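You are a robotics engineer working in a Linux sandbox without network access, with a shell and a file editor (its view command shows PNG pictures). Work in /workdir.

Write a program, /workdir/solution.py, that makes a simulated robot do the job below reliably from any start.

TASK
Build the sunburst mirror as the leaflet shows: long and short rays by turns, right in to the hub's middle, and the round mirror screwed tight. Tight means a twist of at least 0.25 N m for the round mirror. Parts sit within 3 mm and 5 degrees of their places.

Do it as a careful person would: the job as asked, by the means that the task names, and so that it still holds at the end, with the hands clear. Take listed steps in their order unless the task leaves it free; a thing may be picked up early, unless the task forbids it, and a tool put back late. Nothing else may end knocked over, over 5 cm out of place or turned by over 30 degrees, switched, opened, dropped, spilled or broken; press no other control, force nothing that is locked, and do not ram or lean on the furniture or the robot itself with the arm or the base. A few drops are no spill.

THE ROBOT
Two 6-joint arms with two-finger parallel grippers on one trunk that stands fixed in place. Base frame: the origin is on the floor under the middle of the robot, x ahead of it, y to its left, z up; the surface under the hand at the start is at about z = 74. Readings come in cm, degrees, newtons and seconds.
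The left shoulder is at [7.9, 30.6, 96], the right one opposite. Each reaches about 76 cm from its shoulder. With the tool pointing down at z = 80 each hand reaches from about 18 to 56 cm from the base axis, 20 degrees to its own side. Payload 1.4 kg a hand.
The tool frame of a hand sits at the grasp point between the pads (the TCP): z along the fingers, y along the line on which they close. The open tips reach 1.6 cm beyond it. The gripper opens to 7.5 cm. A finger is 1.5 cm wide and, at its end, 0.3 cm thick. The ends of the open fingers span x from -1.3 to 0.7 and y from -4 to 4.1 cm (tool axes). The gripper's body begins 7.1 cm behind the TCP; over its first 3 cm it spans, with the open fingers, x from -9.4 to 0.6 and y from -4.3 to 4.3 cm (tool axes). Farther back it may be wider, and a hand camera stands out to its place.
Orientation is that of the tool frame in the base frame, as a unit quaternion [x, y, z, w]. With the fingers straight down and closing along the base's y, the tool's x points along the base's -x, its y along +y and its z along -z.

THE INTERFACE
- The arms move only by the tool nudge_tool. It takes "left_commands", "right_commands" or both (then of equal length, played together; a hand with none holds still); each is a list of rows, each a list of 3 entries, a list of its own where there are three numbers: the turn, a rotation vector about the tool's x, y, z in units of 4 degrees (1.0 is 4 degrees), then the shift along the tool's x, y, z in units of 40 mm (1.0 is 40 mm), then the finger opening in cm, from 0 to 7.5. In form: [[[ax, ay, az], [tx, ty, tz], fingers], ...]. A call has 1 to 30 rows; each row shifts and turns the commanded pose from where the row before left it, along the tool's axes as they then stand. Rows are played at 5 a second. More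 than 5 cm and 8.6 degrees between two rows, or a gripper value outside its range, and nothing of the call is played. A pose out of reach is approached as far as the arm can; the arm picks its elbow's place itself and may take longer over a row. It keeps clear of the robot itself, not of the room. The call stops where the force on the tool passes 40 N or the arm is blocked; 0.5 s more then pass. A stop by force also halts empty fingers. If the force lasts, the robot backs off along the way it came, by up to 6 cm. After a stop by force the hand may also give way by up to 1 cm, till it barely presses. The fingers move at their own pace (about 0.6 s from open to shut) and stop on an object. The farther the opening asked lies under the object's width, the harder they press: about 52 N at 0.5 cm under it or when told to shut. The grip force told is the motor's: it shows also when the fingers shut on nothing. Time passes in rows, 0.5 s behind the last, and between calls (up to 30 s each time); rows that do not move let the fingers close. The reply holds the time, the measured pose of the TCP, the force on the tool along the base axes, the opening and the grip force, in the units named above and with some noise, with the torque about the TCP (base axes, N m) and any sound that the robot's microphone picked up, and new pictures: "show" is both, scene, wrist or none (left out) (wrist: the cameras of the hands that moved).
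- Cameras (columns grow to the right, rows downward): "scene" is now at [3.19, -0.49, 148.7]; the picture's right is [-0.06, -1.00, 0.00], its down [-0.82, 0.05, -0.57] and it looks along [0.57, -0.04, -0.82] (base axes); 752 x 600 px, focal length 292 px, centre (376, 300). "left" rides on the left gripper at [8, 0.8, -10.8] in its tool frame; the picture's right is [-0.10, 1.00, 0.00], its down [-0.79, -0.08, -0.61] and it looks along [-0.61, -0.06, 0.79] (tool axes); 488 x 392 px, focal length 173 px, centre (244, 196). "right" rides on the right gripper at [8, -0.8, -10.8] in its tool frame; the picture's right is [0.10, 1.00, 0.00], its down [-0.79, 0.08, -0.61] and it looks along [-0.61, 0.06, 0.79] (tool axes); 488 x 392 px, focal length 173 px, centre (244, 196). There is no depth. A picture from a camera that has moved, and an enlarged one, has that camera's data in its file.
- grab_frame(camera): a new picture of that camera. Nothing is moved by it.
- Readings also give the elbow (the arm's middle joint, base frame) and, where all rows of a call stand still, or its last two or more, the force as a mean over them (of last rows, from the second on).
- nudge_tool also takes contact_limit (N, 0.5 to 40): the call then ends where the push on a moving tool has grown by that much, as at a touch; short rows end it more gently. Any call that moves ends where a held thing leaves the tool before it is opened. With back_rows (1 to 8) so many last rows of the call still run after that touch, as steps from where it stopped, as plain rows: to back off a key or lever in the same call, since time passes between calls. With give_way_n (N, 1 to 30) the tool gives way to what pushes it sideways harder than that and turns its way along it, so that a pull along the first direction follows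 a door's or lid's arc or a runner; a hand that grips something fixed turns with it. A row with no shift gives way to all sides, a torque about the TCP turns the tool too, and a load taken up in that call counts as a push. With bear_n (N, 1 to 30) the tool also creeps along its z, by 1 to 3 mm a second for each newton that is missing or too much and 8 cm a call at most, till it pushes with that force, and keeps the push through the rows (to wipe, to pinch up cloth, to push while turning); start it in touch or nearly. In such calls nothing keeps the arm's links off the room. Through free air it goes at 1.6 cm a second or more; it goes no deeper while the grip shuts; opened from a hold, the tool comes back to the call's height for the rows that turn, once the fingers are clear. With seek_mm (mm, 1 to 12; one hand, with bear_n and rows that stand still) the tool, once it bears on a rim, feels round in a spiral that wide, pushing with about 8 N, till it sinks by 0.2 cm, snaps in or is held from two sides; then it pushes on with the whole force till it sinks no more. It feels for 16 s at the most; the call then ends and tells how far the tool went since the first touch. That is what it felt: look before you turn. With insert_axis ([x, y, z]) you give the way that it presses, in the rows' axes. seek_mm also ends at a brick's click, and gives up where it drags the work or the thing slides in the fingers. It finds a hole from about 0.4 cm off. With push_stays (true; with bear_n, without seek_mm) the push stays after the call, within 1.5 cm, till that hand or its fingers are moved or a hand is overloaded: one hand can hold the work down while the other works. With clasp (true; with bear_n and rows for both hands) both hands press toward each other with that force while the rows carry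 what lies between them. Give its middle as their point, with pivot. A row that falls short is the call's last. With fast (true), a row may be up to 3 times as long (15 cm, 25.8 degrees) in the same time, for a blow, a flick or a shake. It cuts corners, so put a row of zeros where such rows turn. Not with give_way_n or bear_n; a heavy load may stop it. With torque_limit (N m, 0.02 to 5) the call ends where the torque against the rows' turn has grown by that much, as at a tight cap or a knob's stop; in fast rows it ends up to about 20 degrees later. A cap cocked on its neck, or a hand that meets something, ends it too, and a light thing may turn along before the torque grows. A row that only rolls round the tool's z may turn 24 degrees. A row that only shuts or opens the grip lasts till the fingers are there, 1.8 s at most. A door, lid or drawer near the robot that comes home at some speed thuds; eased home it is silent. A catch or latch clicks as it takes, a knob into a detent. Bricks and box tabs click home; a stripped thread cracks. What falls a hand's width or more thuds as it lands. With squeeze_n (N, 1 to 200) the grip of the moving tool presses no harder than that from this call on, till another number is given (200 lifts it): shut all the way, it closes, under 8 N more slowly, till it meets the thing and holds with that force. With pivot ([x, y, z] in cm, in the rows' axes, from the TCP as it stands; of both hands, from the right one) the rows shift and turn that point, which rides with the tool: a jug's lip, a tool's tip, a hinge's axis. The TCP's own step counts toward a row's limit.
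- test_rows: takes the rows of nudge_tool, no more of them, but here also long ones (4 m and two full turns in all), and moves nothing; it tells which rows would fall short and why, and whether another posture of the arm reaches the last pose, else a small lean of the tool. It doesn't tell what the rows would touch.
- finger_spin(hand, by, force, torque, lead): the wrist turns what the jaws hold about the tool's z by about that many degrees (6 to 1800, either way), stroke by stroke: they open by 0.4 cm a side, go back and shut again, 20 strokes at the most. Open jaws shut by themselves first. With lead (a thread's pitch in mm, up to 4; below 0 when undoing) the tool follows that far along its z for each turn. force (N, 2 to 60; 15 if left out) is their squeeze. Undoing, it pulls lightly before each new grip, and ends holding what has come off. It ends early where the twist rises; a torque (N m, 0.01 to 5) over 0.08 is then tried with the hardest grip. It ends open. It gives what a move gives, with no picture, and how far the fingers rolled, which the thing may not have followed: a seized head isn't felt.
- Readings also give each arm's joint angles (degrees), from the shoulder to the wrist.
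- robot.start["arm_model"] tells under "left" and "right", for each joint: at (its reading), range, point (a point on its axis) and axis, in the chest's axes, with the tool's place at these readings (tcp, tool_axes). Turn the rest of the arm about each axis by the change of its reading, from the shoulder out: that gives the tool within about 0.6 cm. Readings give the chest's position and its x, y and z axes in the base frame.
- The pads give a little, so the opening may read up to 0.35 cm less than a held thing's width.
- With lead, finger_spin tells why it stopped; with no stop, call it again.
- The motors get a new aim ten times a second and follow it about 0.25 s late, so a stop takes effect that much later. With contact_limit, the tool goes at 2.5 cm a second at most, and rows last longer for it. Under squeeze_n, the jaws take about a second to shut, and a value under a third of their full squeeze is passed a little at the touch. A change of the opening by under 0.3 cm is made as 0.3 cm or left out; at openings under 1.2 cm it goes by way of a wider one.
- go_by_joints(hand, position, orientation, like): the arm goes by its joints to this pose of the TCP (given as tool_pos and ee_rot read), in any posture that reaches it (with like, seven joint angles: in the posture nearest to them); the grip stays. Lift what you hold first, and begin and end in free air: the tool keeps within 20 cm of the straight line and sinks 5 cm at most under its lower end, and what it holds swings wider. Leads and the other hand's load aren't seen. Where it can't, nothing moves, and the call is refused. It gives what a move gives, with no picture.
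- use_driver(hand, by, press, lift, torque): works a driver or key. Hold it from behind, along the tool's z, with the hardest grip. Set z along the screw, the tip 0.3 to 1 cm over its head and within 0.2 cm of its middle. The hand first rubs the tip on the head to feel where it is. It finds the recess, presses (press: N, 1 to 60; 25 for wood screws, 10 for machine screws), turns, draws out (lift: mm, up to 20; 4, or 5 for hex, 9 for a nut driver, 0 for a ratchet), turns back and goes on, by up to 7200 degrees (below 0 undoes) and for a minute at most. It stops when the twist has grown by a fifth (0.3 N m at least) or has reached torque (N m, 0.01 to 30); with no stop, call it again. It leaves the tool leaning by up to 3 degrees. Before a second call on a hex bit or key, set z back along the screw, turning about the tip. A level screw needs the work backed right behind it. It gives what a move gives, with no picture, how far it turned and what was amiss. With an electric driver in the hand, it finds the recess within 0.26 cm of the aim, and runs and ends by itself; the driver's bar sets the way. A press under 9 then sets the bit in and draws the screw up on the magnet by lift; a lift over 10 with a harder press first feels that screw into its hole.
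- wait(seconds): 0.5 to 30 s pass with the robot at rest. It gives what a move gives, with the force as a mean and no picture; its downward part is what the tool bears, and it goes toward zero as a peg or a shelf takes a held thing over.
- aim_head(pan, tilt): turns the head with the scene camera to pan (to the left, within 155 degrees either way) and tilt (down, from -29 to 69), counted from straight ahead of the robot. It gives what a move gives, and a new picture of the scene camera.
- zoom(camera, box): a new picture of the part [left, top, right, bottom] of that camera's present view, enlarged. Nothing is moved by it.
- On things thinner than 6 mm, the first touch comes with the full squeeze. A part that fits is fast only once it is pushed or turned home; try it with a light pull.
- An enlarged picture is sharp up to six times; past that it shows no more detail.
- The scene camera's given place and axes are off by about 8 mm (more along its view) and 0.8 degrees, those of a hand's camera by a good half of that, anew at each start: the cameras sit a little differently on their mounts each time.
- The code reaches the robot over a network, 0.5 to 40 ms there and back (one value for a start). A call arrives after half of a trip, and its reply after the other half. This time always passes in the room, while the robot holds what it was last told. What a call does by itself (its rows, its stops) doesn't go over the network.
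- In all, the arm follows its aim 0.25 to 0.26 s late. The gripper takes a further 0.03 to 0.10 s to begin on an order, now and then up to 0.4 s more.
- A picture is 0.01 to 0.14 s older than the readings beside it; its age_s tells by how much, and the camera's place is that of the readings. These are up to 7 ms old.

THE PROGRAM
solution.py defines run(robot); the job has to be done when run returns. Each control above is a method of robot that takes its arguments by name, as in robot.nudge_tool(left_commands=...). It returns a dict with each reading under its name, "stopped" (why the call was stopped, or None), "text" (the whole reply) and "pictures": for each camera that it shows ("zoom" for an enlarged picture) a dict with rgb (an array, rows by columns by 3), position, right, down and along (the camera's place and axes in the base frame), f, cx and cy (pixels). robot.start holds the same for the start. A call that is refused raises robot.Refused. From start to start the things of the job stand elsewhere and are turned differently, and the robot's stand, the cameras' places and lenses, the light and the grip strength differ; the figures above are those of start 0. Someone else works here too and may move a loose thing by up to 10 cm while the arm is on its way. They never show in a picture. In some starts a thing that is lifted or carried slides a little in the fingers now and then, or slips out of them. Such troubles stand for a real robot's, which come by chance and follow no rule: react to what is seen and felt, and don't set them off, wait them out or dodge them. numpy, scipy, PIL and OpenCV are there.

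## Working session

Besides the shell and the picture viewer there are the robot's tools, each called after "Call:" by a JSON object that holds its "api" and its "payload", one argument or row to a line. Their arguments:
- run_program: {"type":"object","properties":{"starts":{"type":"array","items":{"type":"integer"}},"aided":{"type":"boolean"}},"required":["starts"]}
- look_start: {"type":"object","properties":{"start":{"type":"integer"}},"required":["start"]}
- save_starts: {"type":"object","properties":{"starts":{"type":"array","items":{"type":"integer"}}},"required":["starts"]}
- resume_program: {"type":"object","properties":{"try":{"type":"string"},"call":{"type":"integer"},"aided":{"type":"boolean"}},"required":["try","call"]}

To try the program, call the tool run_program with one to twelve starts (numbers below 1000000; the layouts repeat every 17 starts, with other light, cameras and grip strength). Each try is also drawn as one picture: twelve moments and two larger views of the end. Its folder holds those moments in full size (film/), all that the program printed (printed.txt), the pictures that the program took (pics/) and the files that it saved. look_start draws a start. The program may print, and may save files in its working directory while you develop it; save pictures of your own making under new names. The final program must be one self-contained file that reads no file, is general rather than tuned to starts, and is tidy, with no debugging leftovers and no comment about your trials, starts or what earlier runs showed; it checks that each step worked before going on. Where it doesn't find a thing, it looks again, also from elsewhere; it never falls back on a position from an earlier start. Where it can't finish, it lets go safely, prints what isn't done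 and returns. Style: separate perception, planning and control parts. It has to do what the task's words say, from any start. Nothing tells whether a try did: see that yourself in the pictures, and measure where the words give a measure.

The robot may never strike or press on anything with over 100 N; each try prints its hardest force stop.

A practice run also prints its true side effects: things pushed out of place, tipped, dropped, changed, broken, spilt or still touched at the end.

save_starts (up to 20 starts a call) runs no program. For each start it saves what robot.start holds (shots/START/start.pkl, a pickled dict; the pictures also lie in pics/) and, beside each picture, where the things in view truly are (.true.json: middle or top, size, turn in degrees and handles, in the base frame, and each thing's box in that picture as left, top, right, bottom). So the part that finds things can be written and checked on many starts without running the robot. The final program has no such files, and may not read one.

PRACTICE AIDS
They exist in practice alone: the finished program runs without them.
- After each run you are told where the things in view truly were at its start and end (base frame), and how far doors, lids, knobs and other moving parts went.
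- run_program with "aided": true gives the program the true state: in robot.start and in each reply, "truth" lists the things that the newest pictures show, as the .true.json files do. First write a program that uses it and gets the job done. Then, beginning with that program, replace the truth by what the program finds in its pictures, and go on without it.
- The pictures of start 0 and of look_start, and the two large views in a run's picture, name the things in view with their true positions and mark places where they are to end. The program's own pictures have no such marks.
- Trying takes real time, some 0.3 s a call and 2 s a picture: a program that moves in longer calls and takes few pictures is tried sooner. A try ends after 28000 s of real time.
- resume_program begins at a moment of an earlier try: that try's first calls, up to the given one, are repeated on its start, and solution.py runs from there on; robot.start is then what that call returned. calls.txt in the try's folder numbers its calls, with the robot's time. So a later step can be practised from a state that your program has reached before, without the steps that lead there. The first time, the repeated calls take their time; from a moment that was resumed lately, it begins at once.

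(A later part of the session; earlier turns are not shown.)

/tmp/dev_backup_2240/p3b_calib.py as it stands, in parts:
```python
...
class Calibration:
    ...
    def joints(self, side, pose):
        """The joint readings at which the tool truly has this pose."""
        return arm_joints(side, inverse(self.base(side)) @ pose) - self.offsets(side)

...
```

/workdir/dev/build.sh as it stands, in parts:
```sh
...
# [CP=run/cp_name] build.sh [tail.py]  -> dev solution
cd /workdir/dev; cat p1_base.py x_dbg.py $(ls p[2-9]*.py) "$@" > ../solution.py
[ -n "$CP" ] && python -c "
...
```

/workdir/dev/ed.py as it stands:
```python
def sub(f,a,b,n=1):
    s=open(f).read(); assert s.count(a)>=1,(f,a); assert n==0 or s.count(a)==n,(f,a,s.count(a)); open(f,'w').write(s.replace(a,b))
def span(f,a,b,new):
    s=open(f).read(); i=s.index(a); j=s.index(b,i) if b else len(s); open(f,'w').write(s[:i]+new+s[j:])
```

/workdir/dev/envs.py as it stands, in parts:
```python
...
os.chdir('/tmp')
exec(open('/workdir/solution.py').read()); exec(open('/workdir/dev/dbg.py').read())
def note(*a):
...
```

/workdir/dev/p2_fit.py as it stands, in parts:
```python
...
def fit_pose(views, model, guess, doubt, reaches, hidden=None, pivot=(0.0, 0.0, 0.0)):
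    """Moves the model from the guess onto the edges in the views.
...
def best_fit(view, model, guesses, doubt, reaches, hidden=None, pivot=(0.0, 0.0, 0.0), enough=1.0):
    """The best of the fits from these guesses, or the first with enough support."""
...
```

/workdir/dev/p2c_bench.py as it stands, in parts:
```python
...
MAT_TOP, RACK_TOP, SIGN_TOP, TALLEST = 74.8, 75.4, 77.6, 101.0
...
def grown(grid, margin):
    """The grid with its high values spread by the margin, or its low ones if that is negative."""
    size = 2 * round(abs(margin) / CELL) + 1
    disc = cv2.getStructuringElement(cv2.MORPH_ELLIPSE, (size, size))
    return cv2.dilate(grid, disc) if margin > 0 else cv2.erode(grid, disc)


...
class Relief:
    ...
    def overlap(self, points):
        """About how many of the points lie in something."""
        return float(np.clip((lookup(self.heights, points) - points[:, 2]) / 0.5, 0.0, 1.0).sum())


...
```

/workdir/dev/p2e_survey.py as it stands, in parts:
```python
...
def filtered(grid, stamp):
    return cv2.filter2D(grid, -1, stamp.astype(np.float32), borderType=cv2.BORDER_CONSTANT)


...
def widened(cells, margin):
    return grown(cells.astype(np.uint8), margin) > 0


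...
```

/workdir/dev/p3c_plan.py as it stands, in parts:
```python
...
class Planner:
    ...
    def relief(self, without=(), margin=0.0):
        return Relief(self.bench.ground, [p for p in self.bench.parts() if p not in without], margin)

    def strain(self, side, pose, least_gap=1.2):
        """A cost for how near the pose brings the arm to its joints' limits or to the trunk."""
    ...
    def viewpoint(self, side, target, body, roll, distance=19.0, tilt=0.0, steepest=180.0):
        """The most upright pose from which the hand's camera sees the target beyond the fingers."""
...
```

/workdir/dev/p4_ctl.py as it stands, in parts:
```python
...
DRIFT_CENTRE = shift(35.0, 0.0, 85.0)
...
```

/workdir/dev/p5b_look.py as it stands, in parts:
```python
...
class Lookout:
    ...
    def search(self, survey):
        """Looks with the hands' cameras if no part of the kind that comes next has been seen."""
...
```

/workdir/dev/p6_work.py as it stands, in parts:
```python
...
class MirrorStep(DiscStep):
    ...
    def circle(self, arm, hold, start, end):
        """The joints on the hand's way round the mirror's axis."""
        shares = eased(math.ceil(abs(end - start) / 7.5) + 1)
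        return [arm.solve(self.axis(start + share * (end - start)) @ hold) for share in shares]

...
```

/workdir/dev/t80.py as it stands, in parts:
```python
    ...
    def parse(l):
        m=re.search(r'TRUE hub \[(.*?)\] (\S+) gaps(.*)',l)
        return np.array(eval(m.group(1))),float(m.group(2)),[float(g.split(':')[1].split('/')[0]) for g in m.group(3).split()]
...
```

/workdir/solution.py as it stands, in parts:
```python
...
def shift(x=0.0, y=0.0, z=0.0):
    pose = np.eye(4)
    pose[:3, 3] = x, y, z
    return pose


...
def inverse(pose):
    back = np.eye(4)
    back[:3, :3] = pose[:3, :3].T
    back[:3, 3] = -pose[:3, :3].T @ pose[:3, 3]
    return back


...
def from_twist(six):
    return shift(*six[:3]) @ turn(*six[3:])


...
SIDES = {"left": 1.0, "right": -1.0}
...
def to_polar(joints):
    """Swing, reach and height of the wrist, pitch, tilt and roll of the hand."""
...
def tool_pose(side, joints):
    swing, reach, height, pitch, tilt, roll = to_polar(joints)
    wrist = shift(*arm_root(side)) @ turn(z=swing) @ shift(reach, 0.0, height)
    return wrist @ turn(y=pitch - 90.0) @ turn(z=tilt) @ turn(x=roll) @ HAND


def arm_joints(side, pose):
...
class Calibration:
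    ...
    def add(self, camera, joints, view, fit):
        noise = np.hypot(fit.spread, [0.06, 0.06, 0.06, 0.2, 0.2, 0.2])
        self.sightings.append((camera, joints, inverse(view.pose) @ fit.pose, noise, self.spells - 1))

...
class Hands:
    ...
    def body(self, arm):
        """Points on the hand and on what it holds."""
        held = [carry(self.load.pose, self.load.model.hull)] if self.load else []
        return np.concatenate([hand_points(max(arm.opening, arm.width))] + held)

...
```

```bash
cd /workdir/dev; cat > t85.py <<'E'
import glob,re,numpy as np
tot=0
for f in sorted(glob.glob('/workdir/runs/04[0-9]_*/notes.txt')):
    L=open(f).read().splitlines(); ins=[]
    for i,l in enumerate(L):
        if ' SLOT ' in l: ins=[]; ang=float(l.split()[-1]); 
        if '      in [' in l: ins.append(np.array(re.search(r'\[([^\]]*)\]$',l).group(1).split(),float))
        if '      end [' in l:
            tot+=1
            e=np.array(re.search(r'\[([^\]]*)\]$',l).group(1).split(),float)
            t=next((x for x in L[i:] if 'TRUE hub' in x),'')
            g=[x for x in t.split('gaps')[-1].split() if abs((float(x.split(':')[0])-ang+180)%360-180)<10]
            bad=not g or '/' in g[0] or float(g[0].split(':')[1])>0.35
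            if e[2]>0.35 or len(ins)>1 or bad: print(f.split('/')[-2],len(ins),'first',ins[0][[0,1,2,4]],'last',ins[-1][[0,1,2,4]],'end',e[[0,1,2,4]],g,'BAD'*bad)
print(tot)
E
python3 t85.py
```

```text
040_start3 1 first [ 0.64 -0.03  0.17 -0.65] last [ 0.64 -0.03  0.17 -0.65] end [ 0.15 -0.03  0.18 -0.79] ['-97:0.47'] BAD
040_start7 1 first [ 0.59 -0.03  0.31  0.23] last [ 0.59 -0.03  0.31  0.23] end [ 0.22  0.19  0.14 -0.97] ['-16:0.39'] BAD
041_start19 1 first [ 0.35 -0.02  0.41  2.27] last [ 0.35 -0.02  0.41  2.27] end [ 0.15  0.25  0.37 -0.66] ['-74:0.39'] BAD
041_start27 1 first [ 0.72 -0.04  0.13 -0.54] last [ 0.72 -0.04  0.13 -0.54] end [ 0.21 -0.2   0.06 -0.82] ['-99:0.41'] BAD
041_start30 2 first [0.69 0.22 0.41 0.77] last [ 0.47 -0.03 -0.05  0.85] end [ 0.13 -0.19  0.   -0.08] ['45:0.00'] 
041_start30 3 first [ 0.44  0.15  0.22 -0.45] last [ 0.58  0.09  0.72 -1.58] end [ 0.25 -0.05  0.45 -0.89] ['96:0.04'] 
041_start33 1 first [ 0.43 -0.09 -0.2  -1.82] last [ 0.43 -0.09 -0.2  -1.82] end [ 0.04 -0.17 -0.1  -0.42] ['-103:0.41'] BAD
043_start23 2 first [ 0.41 -0.19  0.39  0.04] last [ 0.5  -0.02  0.03 -0.41] end [-0.15  0.06  0.04 -0.21] ['-63:0.03'] 
043_start23 1 first [ 0.69 -0.09 -0.03 -1.97] last [ 0.69 -0.09 -0.03 -1.97] end [-0.18 -0.01  0.11 -0.29] ['-114:0.44'] BAD
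043_start31 1 first [ 0.74 -0.05 -0.25 -2.4 ] last [ 0.74 -0.05 -0.25 -2.4 ] end [-0.07 -0.02 -0.05 -0.52] ['-120:0.36'] BAD
043_start47 1 first [1.03 0.08 0.22 2.42] last [1.03 0.08 0.22 2.42] end [-0.02  0.11  0.2  -0.59] ['-139:0.02/75.4/46'] BAD
043_start49 1 first [ 0.88 -0.    0.08 -1.43] last [ 0.88 -0.    0.08 -1.43] end [-0.07  0.17  0.36 -0.29] ['180:0.30'] 
043_start53 1 first [0.2  0.05 0.33 1.63] last [0.2  0.05 0.33 1.63] end [ 0.15 -0.13  0.39 -0.31] ['-22:0.46'] BAD
044_start45 2 first [ 0.41  0.23  0.38 -0.59] last [ 0.51 -0.01  0.19 -0.2 ] end [-0.09 -0.04  0.05 -0.09] ['87:0.01'] 
044_start48 2 first [ 0.52 -0.13  0.32 -0.35] last [ 0.58  0.    0.3  -0.44] end [ 0.09  0.12  0.35 -0.38] ['-68:0.10'] 
044_start57 1 first [ 0.22 -0.03  0.28  1.63] last [ 0.22 -0.03  0.28  1.63] end [-0.09 -0.01  0.36 -0.18] ['-36:-0.02'] 
044_start58 1 first [ 0.7  -0.01  0.38 -2.11] last [ 0.7  -0.01  0.38 -2.11] end [ 0.52  0.11  0.36 -2.33] ['-144:0.40'] BAD
044_start64 1 first [ 0.31 -0.05 -0.07 -1.29] last [ 0.31 -0.05 -0.07 -1.29] end [-0.   -0.13 -0.09 -0.53] ['-113:0.62'] BAD
045_start54 1 first [ 0.7  -0.02 -0.12 -2.54] last [ 0.7  -0.02 -0.12 -2.54] end [ 0.06 -0.1  -0.08 -0.78] ['-98:0.38'] BAD
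045_start56 1 first [ 0.79  0.05 -0.01 -3.53] last [ 0.79  0.05 -0.01 -3.53] end [ 0.27  0.04  0.29 -1.33] ['154:0.43'] BAD
045_start60 1 first [0.73 0.01 0.41 2.58] last [0.73 0.01 0.41 2.58] end [ 0.38 -0.13  0.43 -1.38] ['5:-0.37/75.8/16'] BAD
045_start61 1 first [ 0.44 -0.05 -0.17 -1.91] last [ 0.44 -0.05 -0.17 -1.91] end [ 0.06  0.01 -0.13 -0.82] ['-100:0.43'] BAD
045_start63 1 first [ 0.85 -0.01 -0.   -2.47] last [ 0.85 -0.01 -0.   -2.47] end [ 0.16 -0.04  0.09 -0.96] ['162:0.38'] BAD
045_start65 1 first [ 0.18 -0.05 -0.23 -1.82] last [ 0.18 -0.05 -0.23 -1.82] end [-0.04 -0.07 -0.17 -0.47] ['-94:0.82'] BAD
045_start68 1 first [ 0.82  0.11 -0.09 -2.77] last [ 0.82  0.11 -0.09 -2.77] end [-0.1   0.1  -0.15 -0.38] ['118:0.52'] BAD
045_start69 1 first [ 0.82  0.02 -0.04 -2.5 ] last [ 0.82  0.02 -0.04 -2.5 ] end [ 0.18 -0.14  0.06 -1.07] ['162:0.38'] BAD
045_start70 1 first [ 0.7  -0.03 -0.1  -1.77] last [ 0.7  -0.03 -0.1  -1.77] end [ 0.04  0.   -0.02 -0.74] ['-97:0.37'] BAD
045_start70 1 first [ 0.97 -0.05  0.07 -2.46] last [ 0.97 -0.05  0.07 -2.46] end [-0.19  0.02  0.38 -0.44] ['-148:0.15'] 
046_start59 1 first [0.3  0.04 0.25 0.96] last [0.3  0.04 0.25 0.96] end [ 0.05 -0.18  0.21 -0.69] ['13:0.36'] BAD
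046_start73 1 first [ 0.77 -0.02  0.29 -0.08] last [ 0.77 -0.02  0.29 -0.08] end [ 0.11 -0.05  0.09 -0.01] ['-152:0.39'] BAD
046_start73 1 first [  1.73   0.07   0.49 -16.95] last [  1.73   0.07   0.49 -16.95] end [-0.16  0.18  0.33 -0.48] [] BAD
046_start73 1 first [0.7  0.04 0.25 1.29] last [0.7  0.04 0.25 1.29] end [ 0.05 -0.09  0.4   0.01] ['-49:0.81'] BAD
046_start75 1 first [ 0.5   0.    0.45 -0.23] last [ 0.5   0.    0.45 -0.23] end [ 0.2   0.07  0.43 -0.97] ['163:0.47/75.5/62'] BAD
046_start76 1 first [ 0.51 -0.08  0.26  0.22] last [ 0.51 -0.08  0.26  0.22] end [ 0.07  0.15  0.3  -0.25] ['-11:0.47'] BAD
046_start83 3 first [ 0.26 -0.12  0.26  1.9 ] last [0.62 0.   0.67 1.94] end [ 0.28  0.06  0.64 -1.41] ['-78:-0.49/75.7/6'] BAD
677
```

```bash
cd /workdir/dev; cat > final.sh <<'E'
#!/bin/bash
cd /workdir/dev; python3 - <<'P'
import glob,re
text=''.join(open(f).read().rstrip('\n')+'\n\n\n' for f in ['p1_base.py']+sorted(glob.glob('p[2-9]*.py')))
text='\n'.join(l for l in text.split('\n') if not l.endswith('#dbg'))
text=re.sub(r'\n{4,}','\n\n\n',text).rstrip('\n')+'\n'
open('../solution.py','w').write(text)
P
python3 -m py_compile ../solution.py && python3 lint.py
E
chmod +x final.sh; cat > lint.py <<'E'
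import ast,re,builtins,collections,symtable
src=open('/workdir/solution.py').read(); tree=ast.parse(src)
words=collections.Counter(re.findall(r'[A-Za-z_]\w*',re.sub(r'""".*?"""','',re.sub(r'#.*','',src),flags=re.S)))
top=set()
for n in tree.body:
    if isinstance(n,(ast.FunctionDef,ast.ClassDef)): top.add(n.name)
    elif isinstance(n,ast.Assign): top|={x.id for t in n.targets for x in ast.walk(t) if isinstance(x,ast.Name)}
    elif isinstance(n,(ast.Import,ast.ImportFrom)): top|={(a.asname or a.name).split('.')[0] for a in n.names}
print('unused top',[w for w in top if words[w]<2])
print('unused methods',[n.name for n in ast.walk(tree) if isinstance(n,ast.FunctionDef) and words[n.name]<2 and not n.name.startswith('__')])
loads={n.attr for n in ast.walk(tree) if isinstance(n,ast.Attribute) and isinstance(n.ctx,ast.Load)}
print('unused attrs',{n.attr for n in ast.walk(tree) if isinstance(n,ast.Attribute) and isinstance(n.ctx,ast.Store)}-loads)
def walk(t):
    for s in t.get_symbols():
        if s.is_global() and s.is_referenced() and s.get_name() not in top and not hasattr(builtins,s.get_name()): print('undefined',s.get_name(),t.get_name())
    for c in t.get_children(): walk(c)
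walk(symtable.symtable(src,'s','exec'))
for f in ast.walk(tree):
    if isinstance(f,ast.FunctionDef):
        st={n.id for n in ast.walk(f) if isinstance(n,ast.Name) and isinstance(n.ctx,ast.Store)}|{a.arg for a in f.args.args}
        ld={n.id for n in ast.walk(f) if isinstance(n,ast.Name) and isinstance(n.ctx,ast.Load)}
        u=st-ld-{'_','self'}
        if u: print('unused local',f.name,u)
L=src.split('\n'); print(len(L),'lines; >120:',sum(len(l)>120 for l in L),'>130:',sum(len(l)>130 for l in L),'max',max(map(len,L)))
print([l.strip()[:100] for l in L if re.search(r'dbg|truth|TRUTH|pickle|open\(|note\(|trial|\bruns?\b.*\d|start \d',l)])
E
./final.sh; sed -n 1,46p ../solution.py; grep -n '#' ../solution.py | grep -v -- '# ----' | cut -c1-150
```

```text
unused top []
unused methods []
unused attrs set()
undefined kind top
undefined xs top
undefined x top
undefined y top
undefined sense top
undefined radius top
undefined j top
2759 lines; >120: 41 >130: 5 max 139
['for t in np.linspace(0.17, norm(run) - 0.17, count) / norm(run):', 'rows.append(np.r_[corners[a] + t * run, unit(run), normals[0], normals[1]])', 'run = np.where(np.abs(run) < 1e-9, 1e-9, run)', 'cross = points + run * ((height - points[:, 2]) / run[:, 2])[:, None]', 'cross = points + run * ((level - points[:, 2]) / run[:, 2])[:, None]', 'run, spin = place_of(b) - place_of(a), twist(inverse(a) @ b)[3:]', 'trial = copy.copy(self)', 'trial.values = values', 'hub = trial.hub(spell)', 'rows.append(twist(inverse(same_slots(trial.camera(camera, joints) @ seen, hub)) @ hub) / noise)', 'rows.append(np.ravel(unit(carry(inverse(trial.mount(side)), tips)) - sights) / 0.002)', 'mark, run, aims = self.joints, np.zeros(6), []', 'mark, run = mark + step, np.where(step * run < 0, 0.0, run) + step', 'slid = np.abs(run) >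 1.0']
"""Builds the sunburst mirror: long rays, short rays, pearl plate, round mirror.

Lengths are in cm and angles in degrees. A pose is a 4 x 4 matrix.
"""
import copy
import itertools
import math

import cv2
import numpy as np
from scipy.optimize import linear_sum_assignment
from scipy.spatial.transform import Rotation

# ---------------------------------------------------------------------------
# Geometry
# ---------------------------------------------------------------------------


def unit(v):
    v = np.asarray(v, float)
    return v / np.maximum(np.linalg.norm(v, axis=-1, keepdims=True), 1e-12)


def norm(v):
    return float(np.linalg.norm(v))


def sind(a):
    return math.sin(math.radians(a))


def cosd(a):
    return math.cos(math.radians(a))


def wrap(a, period=360.0):
    return (a + period / 2) % period - period / 2


def bearing(v):
    return math.degrees(math.atan2(v[1], v[0]))


def heading(a):
    return np.array([cosd(a), sind(a), 0.0])

15:# Geometry
113:# Perception: pictures and edge models
492:# Perception: the hub and the hand's own fingers
579:# Perception: what lies where on the table
736:# Perception: close looks with a hand's camera
807:        plain = norm(np.cross(unit(before), after)) > 0.25  # a shift along the line of sight hardly shows
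899:# Perception: the survey of the table
1110:# Planning: the arm's kinematics and paths
1232:# Perception: where the arms and cameras truly are
1318:# Planning: room on the table, grasps and the order of the work
1731:# Control: the arms and the cameras
1983:# Control: moves that all steps share
2175:# Control: looking over the table
2297:# Control: the steps of the job
2472:                bias += 0.3  # beside the slot, the ray must be higher than it seems
2672:# The job
```

```bash
cd /workdir/dev; awk 'length>124 && !/#dbg$/ {print FILENAME":"FNR": "$0}' p[1-9]*.py; sed -n 1,22p p3b_calib.py
```

```text
p2_fit.py:46:         return np.all((pixels > margin) & (pixels < self.size - margin), -1) & (self.mask[whole[..., 1], whole[..., 0]] == 0)
p2b_hand.py:59:         fit = fit_pose([view], HubModel(filled), coarse, [1, 1, 1, 2, 2, 4], [0.5, 0.4, 0.3, 0.3, 0.2, 0.2, 0.1, 0.06, 0.06])
p2c_bench.py:28:     cv2.circle(grid, np.round(4 * cell_of(centre)).astype(int).tolist(), round(4 * radius / CELL), float(value), -1, shift=2)
p2d_track.py:66:     fit = best_fit(view, RAYS[kind], slid((0.0, -0.3, 0.3), [0.0], [0.0]), [0.3, 0.1, 0.12, 0.5, 1.2, 0.5], NARROW, None, pivot)
p2e_survey.py:102:         paper = np.any([patch & (patch.sum() * CELL ** 2 > 400.0) & (self.slate[patch].mean() < 0.15) for patch in patches], 0)
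p2e_survey.py:182:             bar = filtered(bar_colour * free, mean_of(beside & (across < 0.5)) - mean_of(beside & (np.abs(across - 1.35) < 0.3)))
p3c_plan.py:14:     (0.2, 4.0, -1.0, 1.9), (-0.2, 5.4, -5.6, 2.2), (-7.6, 3.8, -6.4, 3.8), (8.4, 0.0, -12.5, 2.6), (-4.3, 0.0, -17.0, 4.4))])
p3c_plan.py:212:         sways = [0.0] + [s * a for a in np.arange(7.0, min(most_sway, 28.0 + 7.0 * self.daring) + 0.1, 7.0) for s in (1, -1)]
p3c_plan.py:219:                 cost = again + 1.5 * reverse + abs(outward) + (lean / 18.0) ** 2 + (sway / 10.0) ** 2 + 8.0 * (0.5 - depth) ** 2
p3c_plan.py:243:             self.ray_grasps(part, self.styles(part, FAR_LEANS, (0.0, -0.8, -1.6)), 35.0) if part.kind in RAYS else self.disc_grasps(part))]
p3c_plan.py:267:             first = next((pose for pose in (steepest(-way, roll, whole) for way in np.arange(2.0, 6.0, 0.5)) if pose is not None), None)
p3c_plan.py:310:                   or [Grasp(style[0], style, None, 0.0, None) for style in self.plain_styles([nearer_side(place_of(ray.pose))])]
p3c_plan.py:337:         free = widened(bench.table, -2.0) & (self.relief(margin=2.0).heights < np.minimum(grown(bench.floor, -1.5), MAT_TOP) + 0.1)
p3c_plan.py:364:                 strains = np.array([min(self.strain(taker, pose @ turn(x=roll) @ hold) + (roll / 10.0) ** 2 for roll in rolls)
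p3c_plan.py:380:             cost = self.strain(side, tool) + self.strain(side, shift(z=2.0) @ tool) + to_polar(joints)[1] / 20.0 + abs(joints[5]) / 100.0
p3c_plan.py:381:             options.append((cost + relief.overlap(points) + NEVER * (relief.clearance(points[sweep[:, 2] < -4.0]) < 0.0), yaw))
p4_ctl.py:178:         return arm_joints(self.side, DRIFT_CENTRE @ from_twist(drift) @ inverse(DRIFT_CENTRE) @ tool_pose(self.side, self.aim))
p5b_look.py:5: TILES = [np.array([[x, middle + y, MAP_LEVEL] for x in (16.0, 78.0) for y in (-21.0, 21.0)]) for middle in (42.0, 0.0, -42.0)]
p5b_look.py:6: CALIBRATION_VIEWS = ((165.0, 0.0, 0.0, 25.0), (175.0, 0.0, -100.0, 19.0), (180.0, 15.0, -55.0, 22.0), (180.0, 0.0, 0.0, 17.0),
p5b_look.py:7:                      (180.0, -15.0, 55.0, 22.0), (175.0, 0.0, 100.0, 19.0), (160.0, -12.0, 75.0, 20.0), (160.0, 12.0, -75.0, 20.0))
p5b_look.py:77:         return [side for side in SIDES if side not in self.calibrated_at or flat_distance(self.calibrated_at[side], place) > 5.0]
p5b_look.py:96:         if last is None or norm(twist(inverse(first.pose) @ first_view.pose @ inverse(last_view.pose) @ last.pose)[:2]) > 0.4:
p5b_look.py:111:             pose = hands.planner.viewpoint(arm.side, place_of(calibration.hub()), hands.body(arm), roll, distance, tilt, steepest)
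p5b_look.py:122:         tips = find_fingertips(views, views[0].pose @ inverse(calibration.mount(arm.side)), arm.width) if len(views) > 3 else None
p6_work.py:238:         view = arm.look(np.concatenate([carry(seat, ring(11.0, 1.8, 12)), outline_points(Part(load.kind, arm.pose @ held), 0.8)]))
# ---------------------------------------------------------------------------
# Perception: where the arms and cameras truly are
# ---------------------------------------------------------------------------


class Calibration:
    """The errors of arms and cameras, found from pictures of the hub and the fingertips.

    The unknowns are joint offsets and base pose of each arm, the mount of each
    camera, and place and turn of the hub for each spell in which it lay still.
    """

    OFFSETS = {"left": slice(0, 6), "right": slice(6, 12)}
    BASES = {"left": slice(12, 18), "right": slice(18, 24)}
    MOUNTS = {"left": slice(24, 30), "right": slice(30, 36), "scene": slice(36, 42)}
    DOUBT = np.r_[[2.0] * 12, ([0.4] * 3 + [0.7] * 3) * 2, [0.35] * 12, 0.5, 0.5, 0.8, [0.5] * 3]

    def __init__(self, told):
        self.told = told
        self.values = np.zeros(len(self.DOUBT))
        self.spells = 0
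        self.sightings = []
```

```bash
cd /workdir/dev; cp ../solution.py /tmp/before.py; cat > e85.py <<'E'
from ed import *
import re
def brk(f,no,after,pad):
    L=open(f).read().split('\n'); l=L[no-1]; assert l.count(after)>=1,(f,no); i=l.index(after)+len(after)
    col=l.index(pad)+len(pad) if isinstance(pad,str) else pad
    L[no-1]=l[:i].rstrip()+'\n'+' '*col+l[i:].lstrip(); open(f,'w').write('\n'.join(L))
for a in sorted([
 ('p2b_hand.py',59,'[1, 1, 1, 2, 2, 4],','fit_pose('),
 ('p2c_bench.py',28,'.tolist(),','cv2.circle('),
 ('p2d_track.py',66,'[0.0], [0.0]),','best_fit('),
 ('p2e_survey.py',102,'< 0.15)','np.any(['),
 ('p2e_survey.py',182,'(across < 0.5))','filtered('),
 ('p3c_plan.py',14,'(-7.6, 3.8, -6.4, 3.8),',4),
 ('p3c_plan.py',212,'+ 0.1, 7.0)','+ ['),
 ('p3c_plan.py',243,'35.0)',12),
 ('p3c_plan.py',267,'6.0, 0.5))','next(('),
 ('p3c_plan.py',310,'0.0, None)','or ['),
 ('p3c_plan.py',364,'** 2','[min('),
 ('p3c_plan.py',381,'overlap(points)','append(('),
 ('p5b_look.py',5,'21.0)])','TILES = ['),
 ('p5b_look.py',77,'in SIDES','return ['),
 ('p5b_look.py',111,'hands.body(arm),','viewpoint('),
 ('p6_work.py',238,'1.8, 12)),','concatenate(['),
 ],key=lambda a:(a[0],-a[1])): brk(*a)
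sub('p2_fit.py','''        return np.all((pixels > margin) & (pixels < self.size - margin), -1) & (self.mask[whole[..., 1], whole[..., 0]] == 0)''',
'''        inside = np.all((pixels > margin) & (pixels < self.size - margin), -1)
        return inside & (self.mask[whole[..., 1], whole[..., 0]] == 0)''')
sub('p3c_plan.py','''cost = again + 1.5 * reverse + abs(outward) + (lean / 18.0) ** 2 + (sway / 10.0) ** 2 + 8.0 * (0.5 - depth) ** 2''',
'''cost = (again + 1.5 * reverse + abs(outward)
                        + (lean / 18.0) ** 2 + (sway / 10.0) ** 2 + 8.0 * (0.5 - depth) ** 2)''')
sub('p3c_plan.py','''        free = widened(bench.table, -2.0) & (self.relief(margin=2.0).heights < np.minimum(grown(bench.floor, -1.5), MAT_TOP) + 0.1)''',
'''        level = np.minimum(grown(bench.floor, -1.5), MAT_TOP)
        free = widened(bench.table, -2.0) & (self.relief(margin=2.0).heights < level + 0.1)''')
sub('p3c_plan.py','''cost = self.strain(side, tool) + self.strain(side, shift(z=2.0) @ tool) + to_polar(joints)[1] / 20.0 + abs(joints[5]) / 100.0''',
'''cost = (self.strain(side, tool) + self.strain(side, shift(z=2.0) @ tool)
                    + to_polar(joints)[1] / 20.0 + abs(joints[5]) / 100.0)''')
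sub('p4_ctl.py','''        return arm_joints(self.side, DRIFT_CENTRE @ from_twist(drift) @ inverse(DRIFT_CENTRE) @ tool_pose(self.side, self.aim))''',
'''        move = DRIFT_CENTRE @ from_twist(drift) @ inverse(DRIFT_CENTRE)
        return arm_joints(self.side, move @ tool_pose(self.side, self.aim))''')
span('p5b_look.py','CALIBRATION_VIEWS = ','(160.0, 12.0, -75.0, 20.0))','@@') if False else None
s=open('p5b_look.py').read()
a=s.index('CALIBRATION_VIEWS = '); b=s.index('(160.0, 12.0, -75.0, 20.0))')+len('(160.0, 12.0, -75.0, 20.0))')
s=s[:a]+'''CALIBRATION_VIEWS = ((165.0, 0.0, 0.0, 25.0), (175.0, 0.0, -100.0, 19.0), (180.0, 15.0, -55.0, 22.0),
                     (180.0, 0.0, 0.0, 17.0), (180.0, -15.0, 55.0, 22.0), (175.0, 0.0, 100.0, 19.0),
                     (160.0, -12.0, 75.0, 20.0), (160.0, 12.0, -75.0, 20.0))'''+s[b:]
open('p5b_look.py','w').write(s)
s=open('p3b_calib.py').read(); open('p3b_calib.py','w').write(re.sub(r'\btrial\b','probe',s))
E
python3 e85.py; git mv 2>/dev/null; mv p3b_calib.py p2f_calib.py; ./final.sh | grep -v undefined | cut -c1-100; diff <(python3 -c "import ast;print(*sorted(ast.unparse(ast.parse(open('/tmp/before.py').read())).replace('trial','probe').split('\n')),sep='\n')") <(python3 -c "import ast;print(*sorted(ast.unparse(ast.parse(open('/workdir/solution.py').read())).split('\n')),sep='\n')") | cut -c1-150; cd /tmp; python3 -c "exec(open('/workdir/solution.py').read()); print('import ok')"; grep -n "level" /workdir/dev/p3c_plan.py | cut -c1-140; sed -n '/def calibrate/,$p' /workdir/dev/p5b_look.py | grep -v '#dbg'
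```

```text
unused top []
unused methods []
unused attrs set()
2781 lines; >120: 18 >130: 0 max 130
['for t in np.linspace(0.17, norm(run) - 0.17, count) / norm(run):', 'rows.append(np.r_[corners[a] +
1125c1125
<         free = widened(bench.table, -2.0) & (self.relief(margin=2.0).heights < np.minimum(grown(bench.floor, -1.5), MAT_TOP) + 0.1)
---
>         free = widened(bench.table, -2.0) & (self.relief(margin=2.0).heights < level + 0.1)
1241a1242
>         inside = np.all((pixels > margin) & (pixels < self.size - margin), -1)
1259a1261
>         level = np.minimum(grown(bench.floor, -1.5), MAT_TOP)
1283a1286
>         move = DRIFT_CENTRE @ from_twist(drift) @ inverse(DRIFT_CENTRE)
1385c1388
<         return arm_joints(self.side, DRIFT_CENTRE @ from_twist(drift) @ inverse(DRIFT_CENTRE) @ tool_pose(self.side, self.aim))
---
>         return arm_joints(self.side, move @ tool_pose(self.side, self.aim))
1410a1414
>         return inside & (self.mask[whole[..., 1], whole[..., 0]] == 0)
1422d1425
<         return np.all((pixels > margin) & (pixels < self.size - margin), -1) & (self.mask[whole[..., 1], whole[..., 0]] == 0)
import ok
125:            for level in np.arange(min(lowest), max(*lowest, TABLE + 16.0) + 1.0):
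126:                ends = [raised(joints, max(0.0, level - low), farthest) for joints, low in zip((start, goal), lowest)]
343:        level = np.minimum(grown(bench.floor, -1.5), MAT_TOP)
344:        free = widened(bench.table, -2.0) & (self.relief(margin=2.0).heights < level + 0.1)
    def calibrate(self, side):
        """Finds the errors of an arm and its camera by looking at the hub from several postures."""
        hands, calibration, bench = self.hands, self.calibration, self.bench
        first_view, first = self.sight_hub(bench.hub.pose)
        if first is None:
            raise Lost("the hub isn't seen")
        arm, known = hands.take_arm(side), len(calibration.sightings)
        calibration.begin_spell(on_table(first.pose))
        calibration.add("scene", None, first_view, first)
        calibration.solve()
        self.circle_hub(arm)
        hands.park(arm)
        last_view, last = self.sight_hub(calibration.hub())
        if last is None or norm(twist(inverse(first.pose) @ first_view.pose @ inverse(last_view.pose) @ last.pose)[:2]) > 0.4:
            calibration.drop_spell()
            calibration.solve()
            raise Lost("the hub was moved")
        if len(calibration.sightings) < known + 4:
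            raise Lost("the hub isn't seen from the hand")
        bench.hub.pose = calibration.hub()
        self.calibrated_at[side] = place_of(bench.hub.pose)

    def circle_hub(self, arm):
        hands, calibration, views, radius = self.hands, self.calibration, [], 4.0
        size = View(hands.link.lenses[arm.side], np.eye(4)).size
        arm.opening = 7.5
        for steepest, tilt, roll, distance in CALIBRATION_VIEWS:
            pose = hands.planner.viewpoint(arm.side, place_of(calibration.hub()), hands.body(arm),
                                           roll, distance, tilt, steepest)
            if pose is None:
                continue
            hands.travel(arm, pose)
            views.append(arm.look(box=(np.tile(size, 2) * [0.25, 0.025, 0.75, 0.525]).tolist()))
            fit = find_hub(views[-1], calibration.hub(), radius, self.bench.filled)
            if fit is not None:
                calibration.add(arm.side, arm.joints, views[-1], fit)
                calibration.solve()
                radius = 2.0
        tips = find_fingertips(views, views[0].pose @ inverse(calibration.mount(arm.side)), arm.width) if len(views) > 3 else None
        if tips is not None:
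            calibration.tips[arm.side] = tips, arm.width
            calibration.solve()
```

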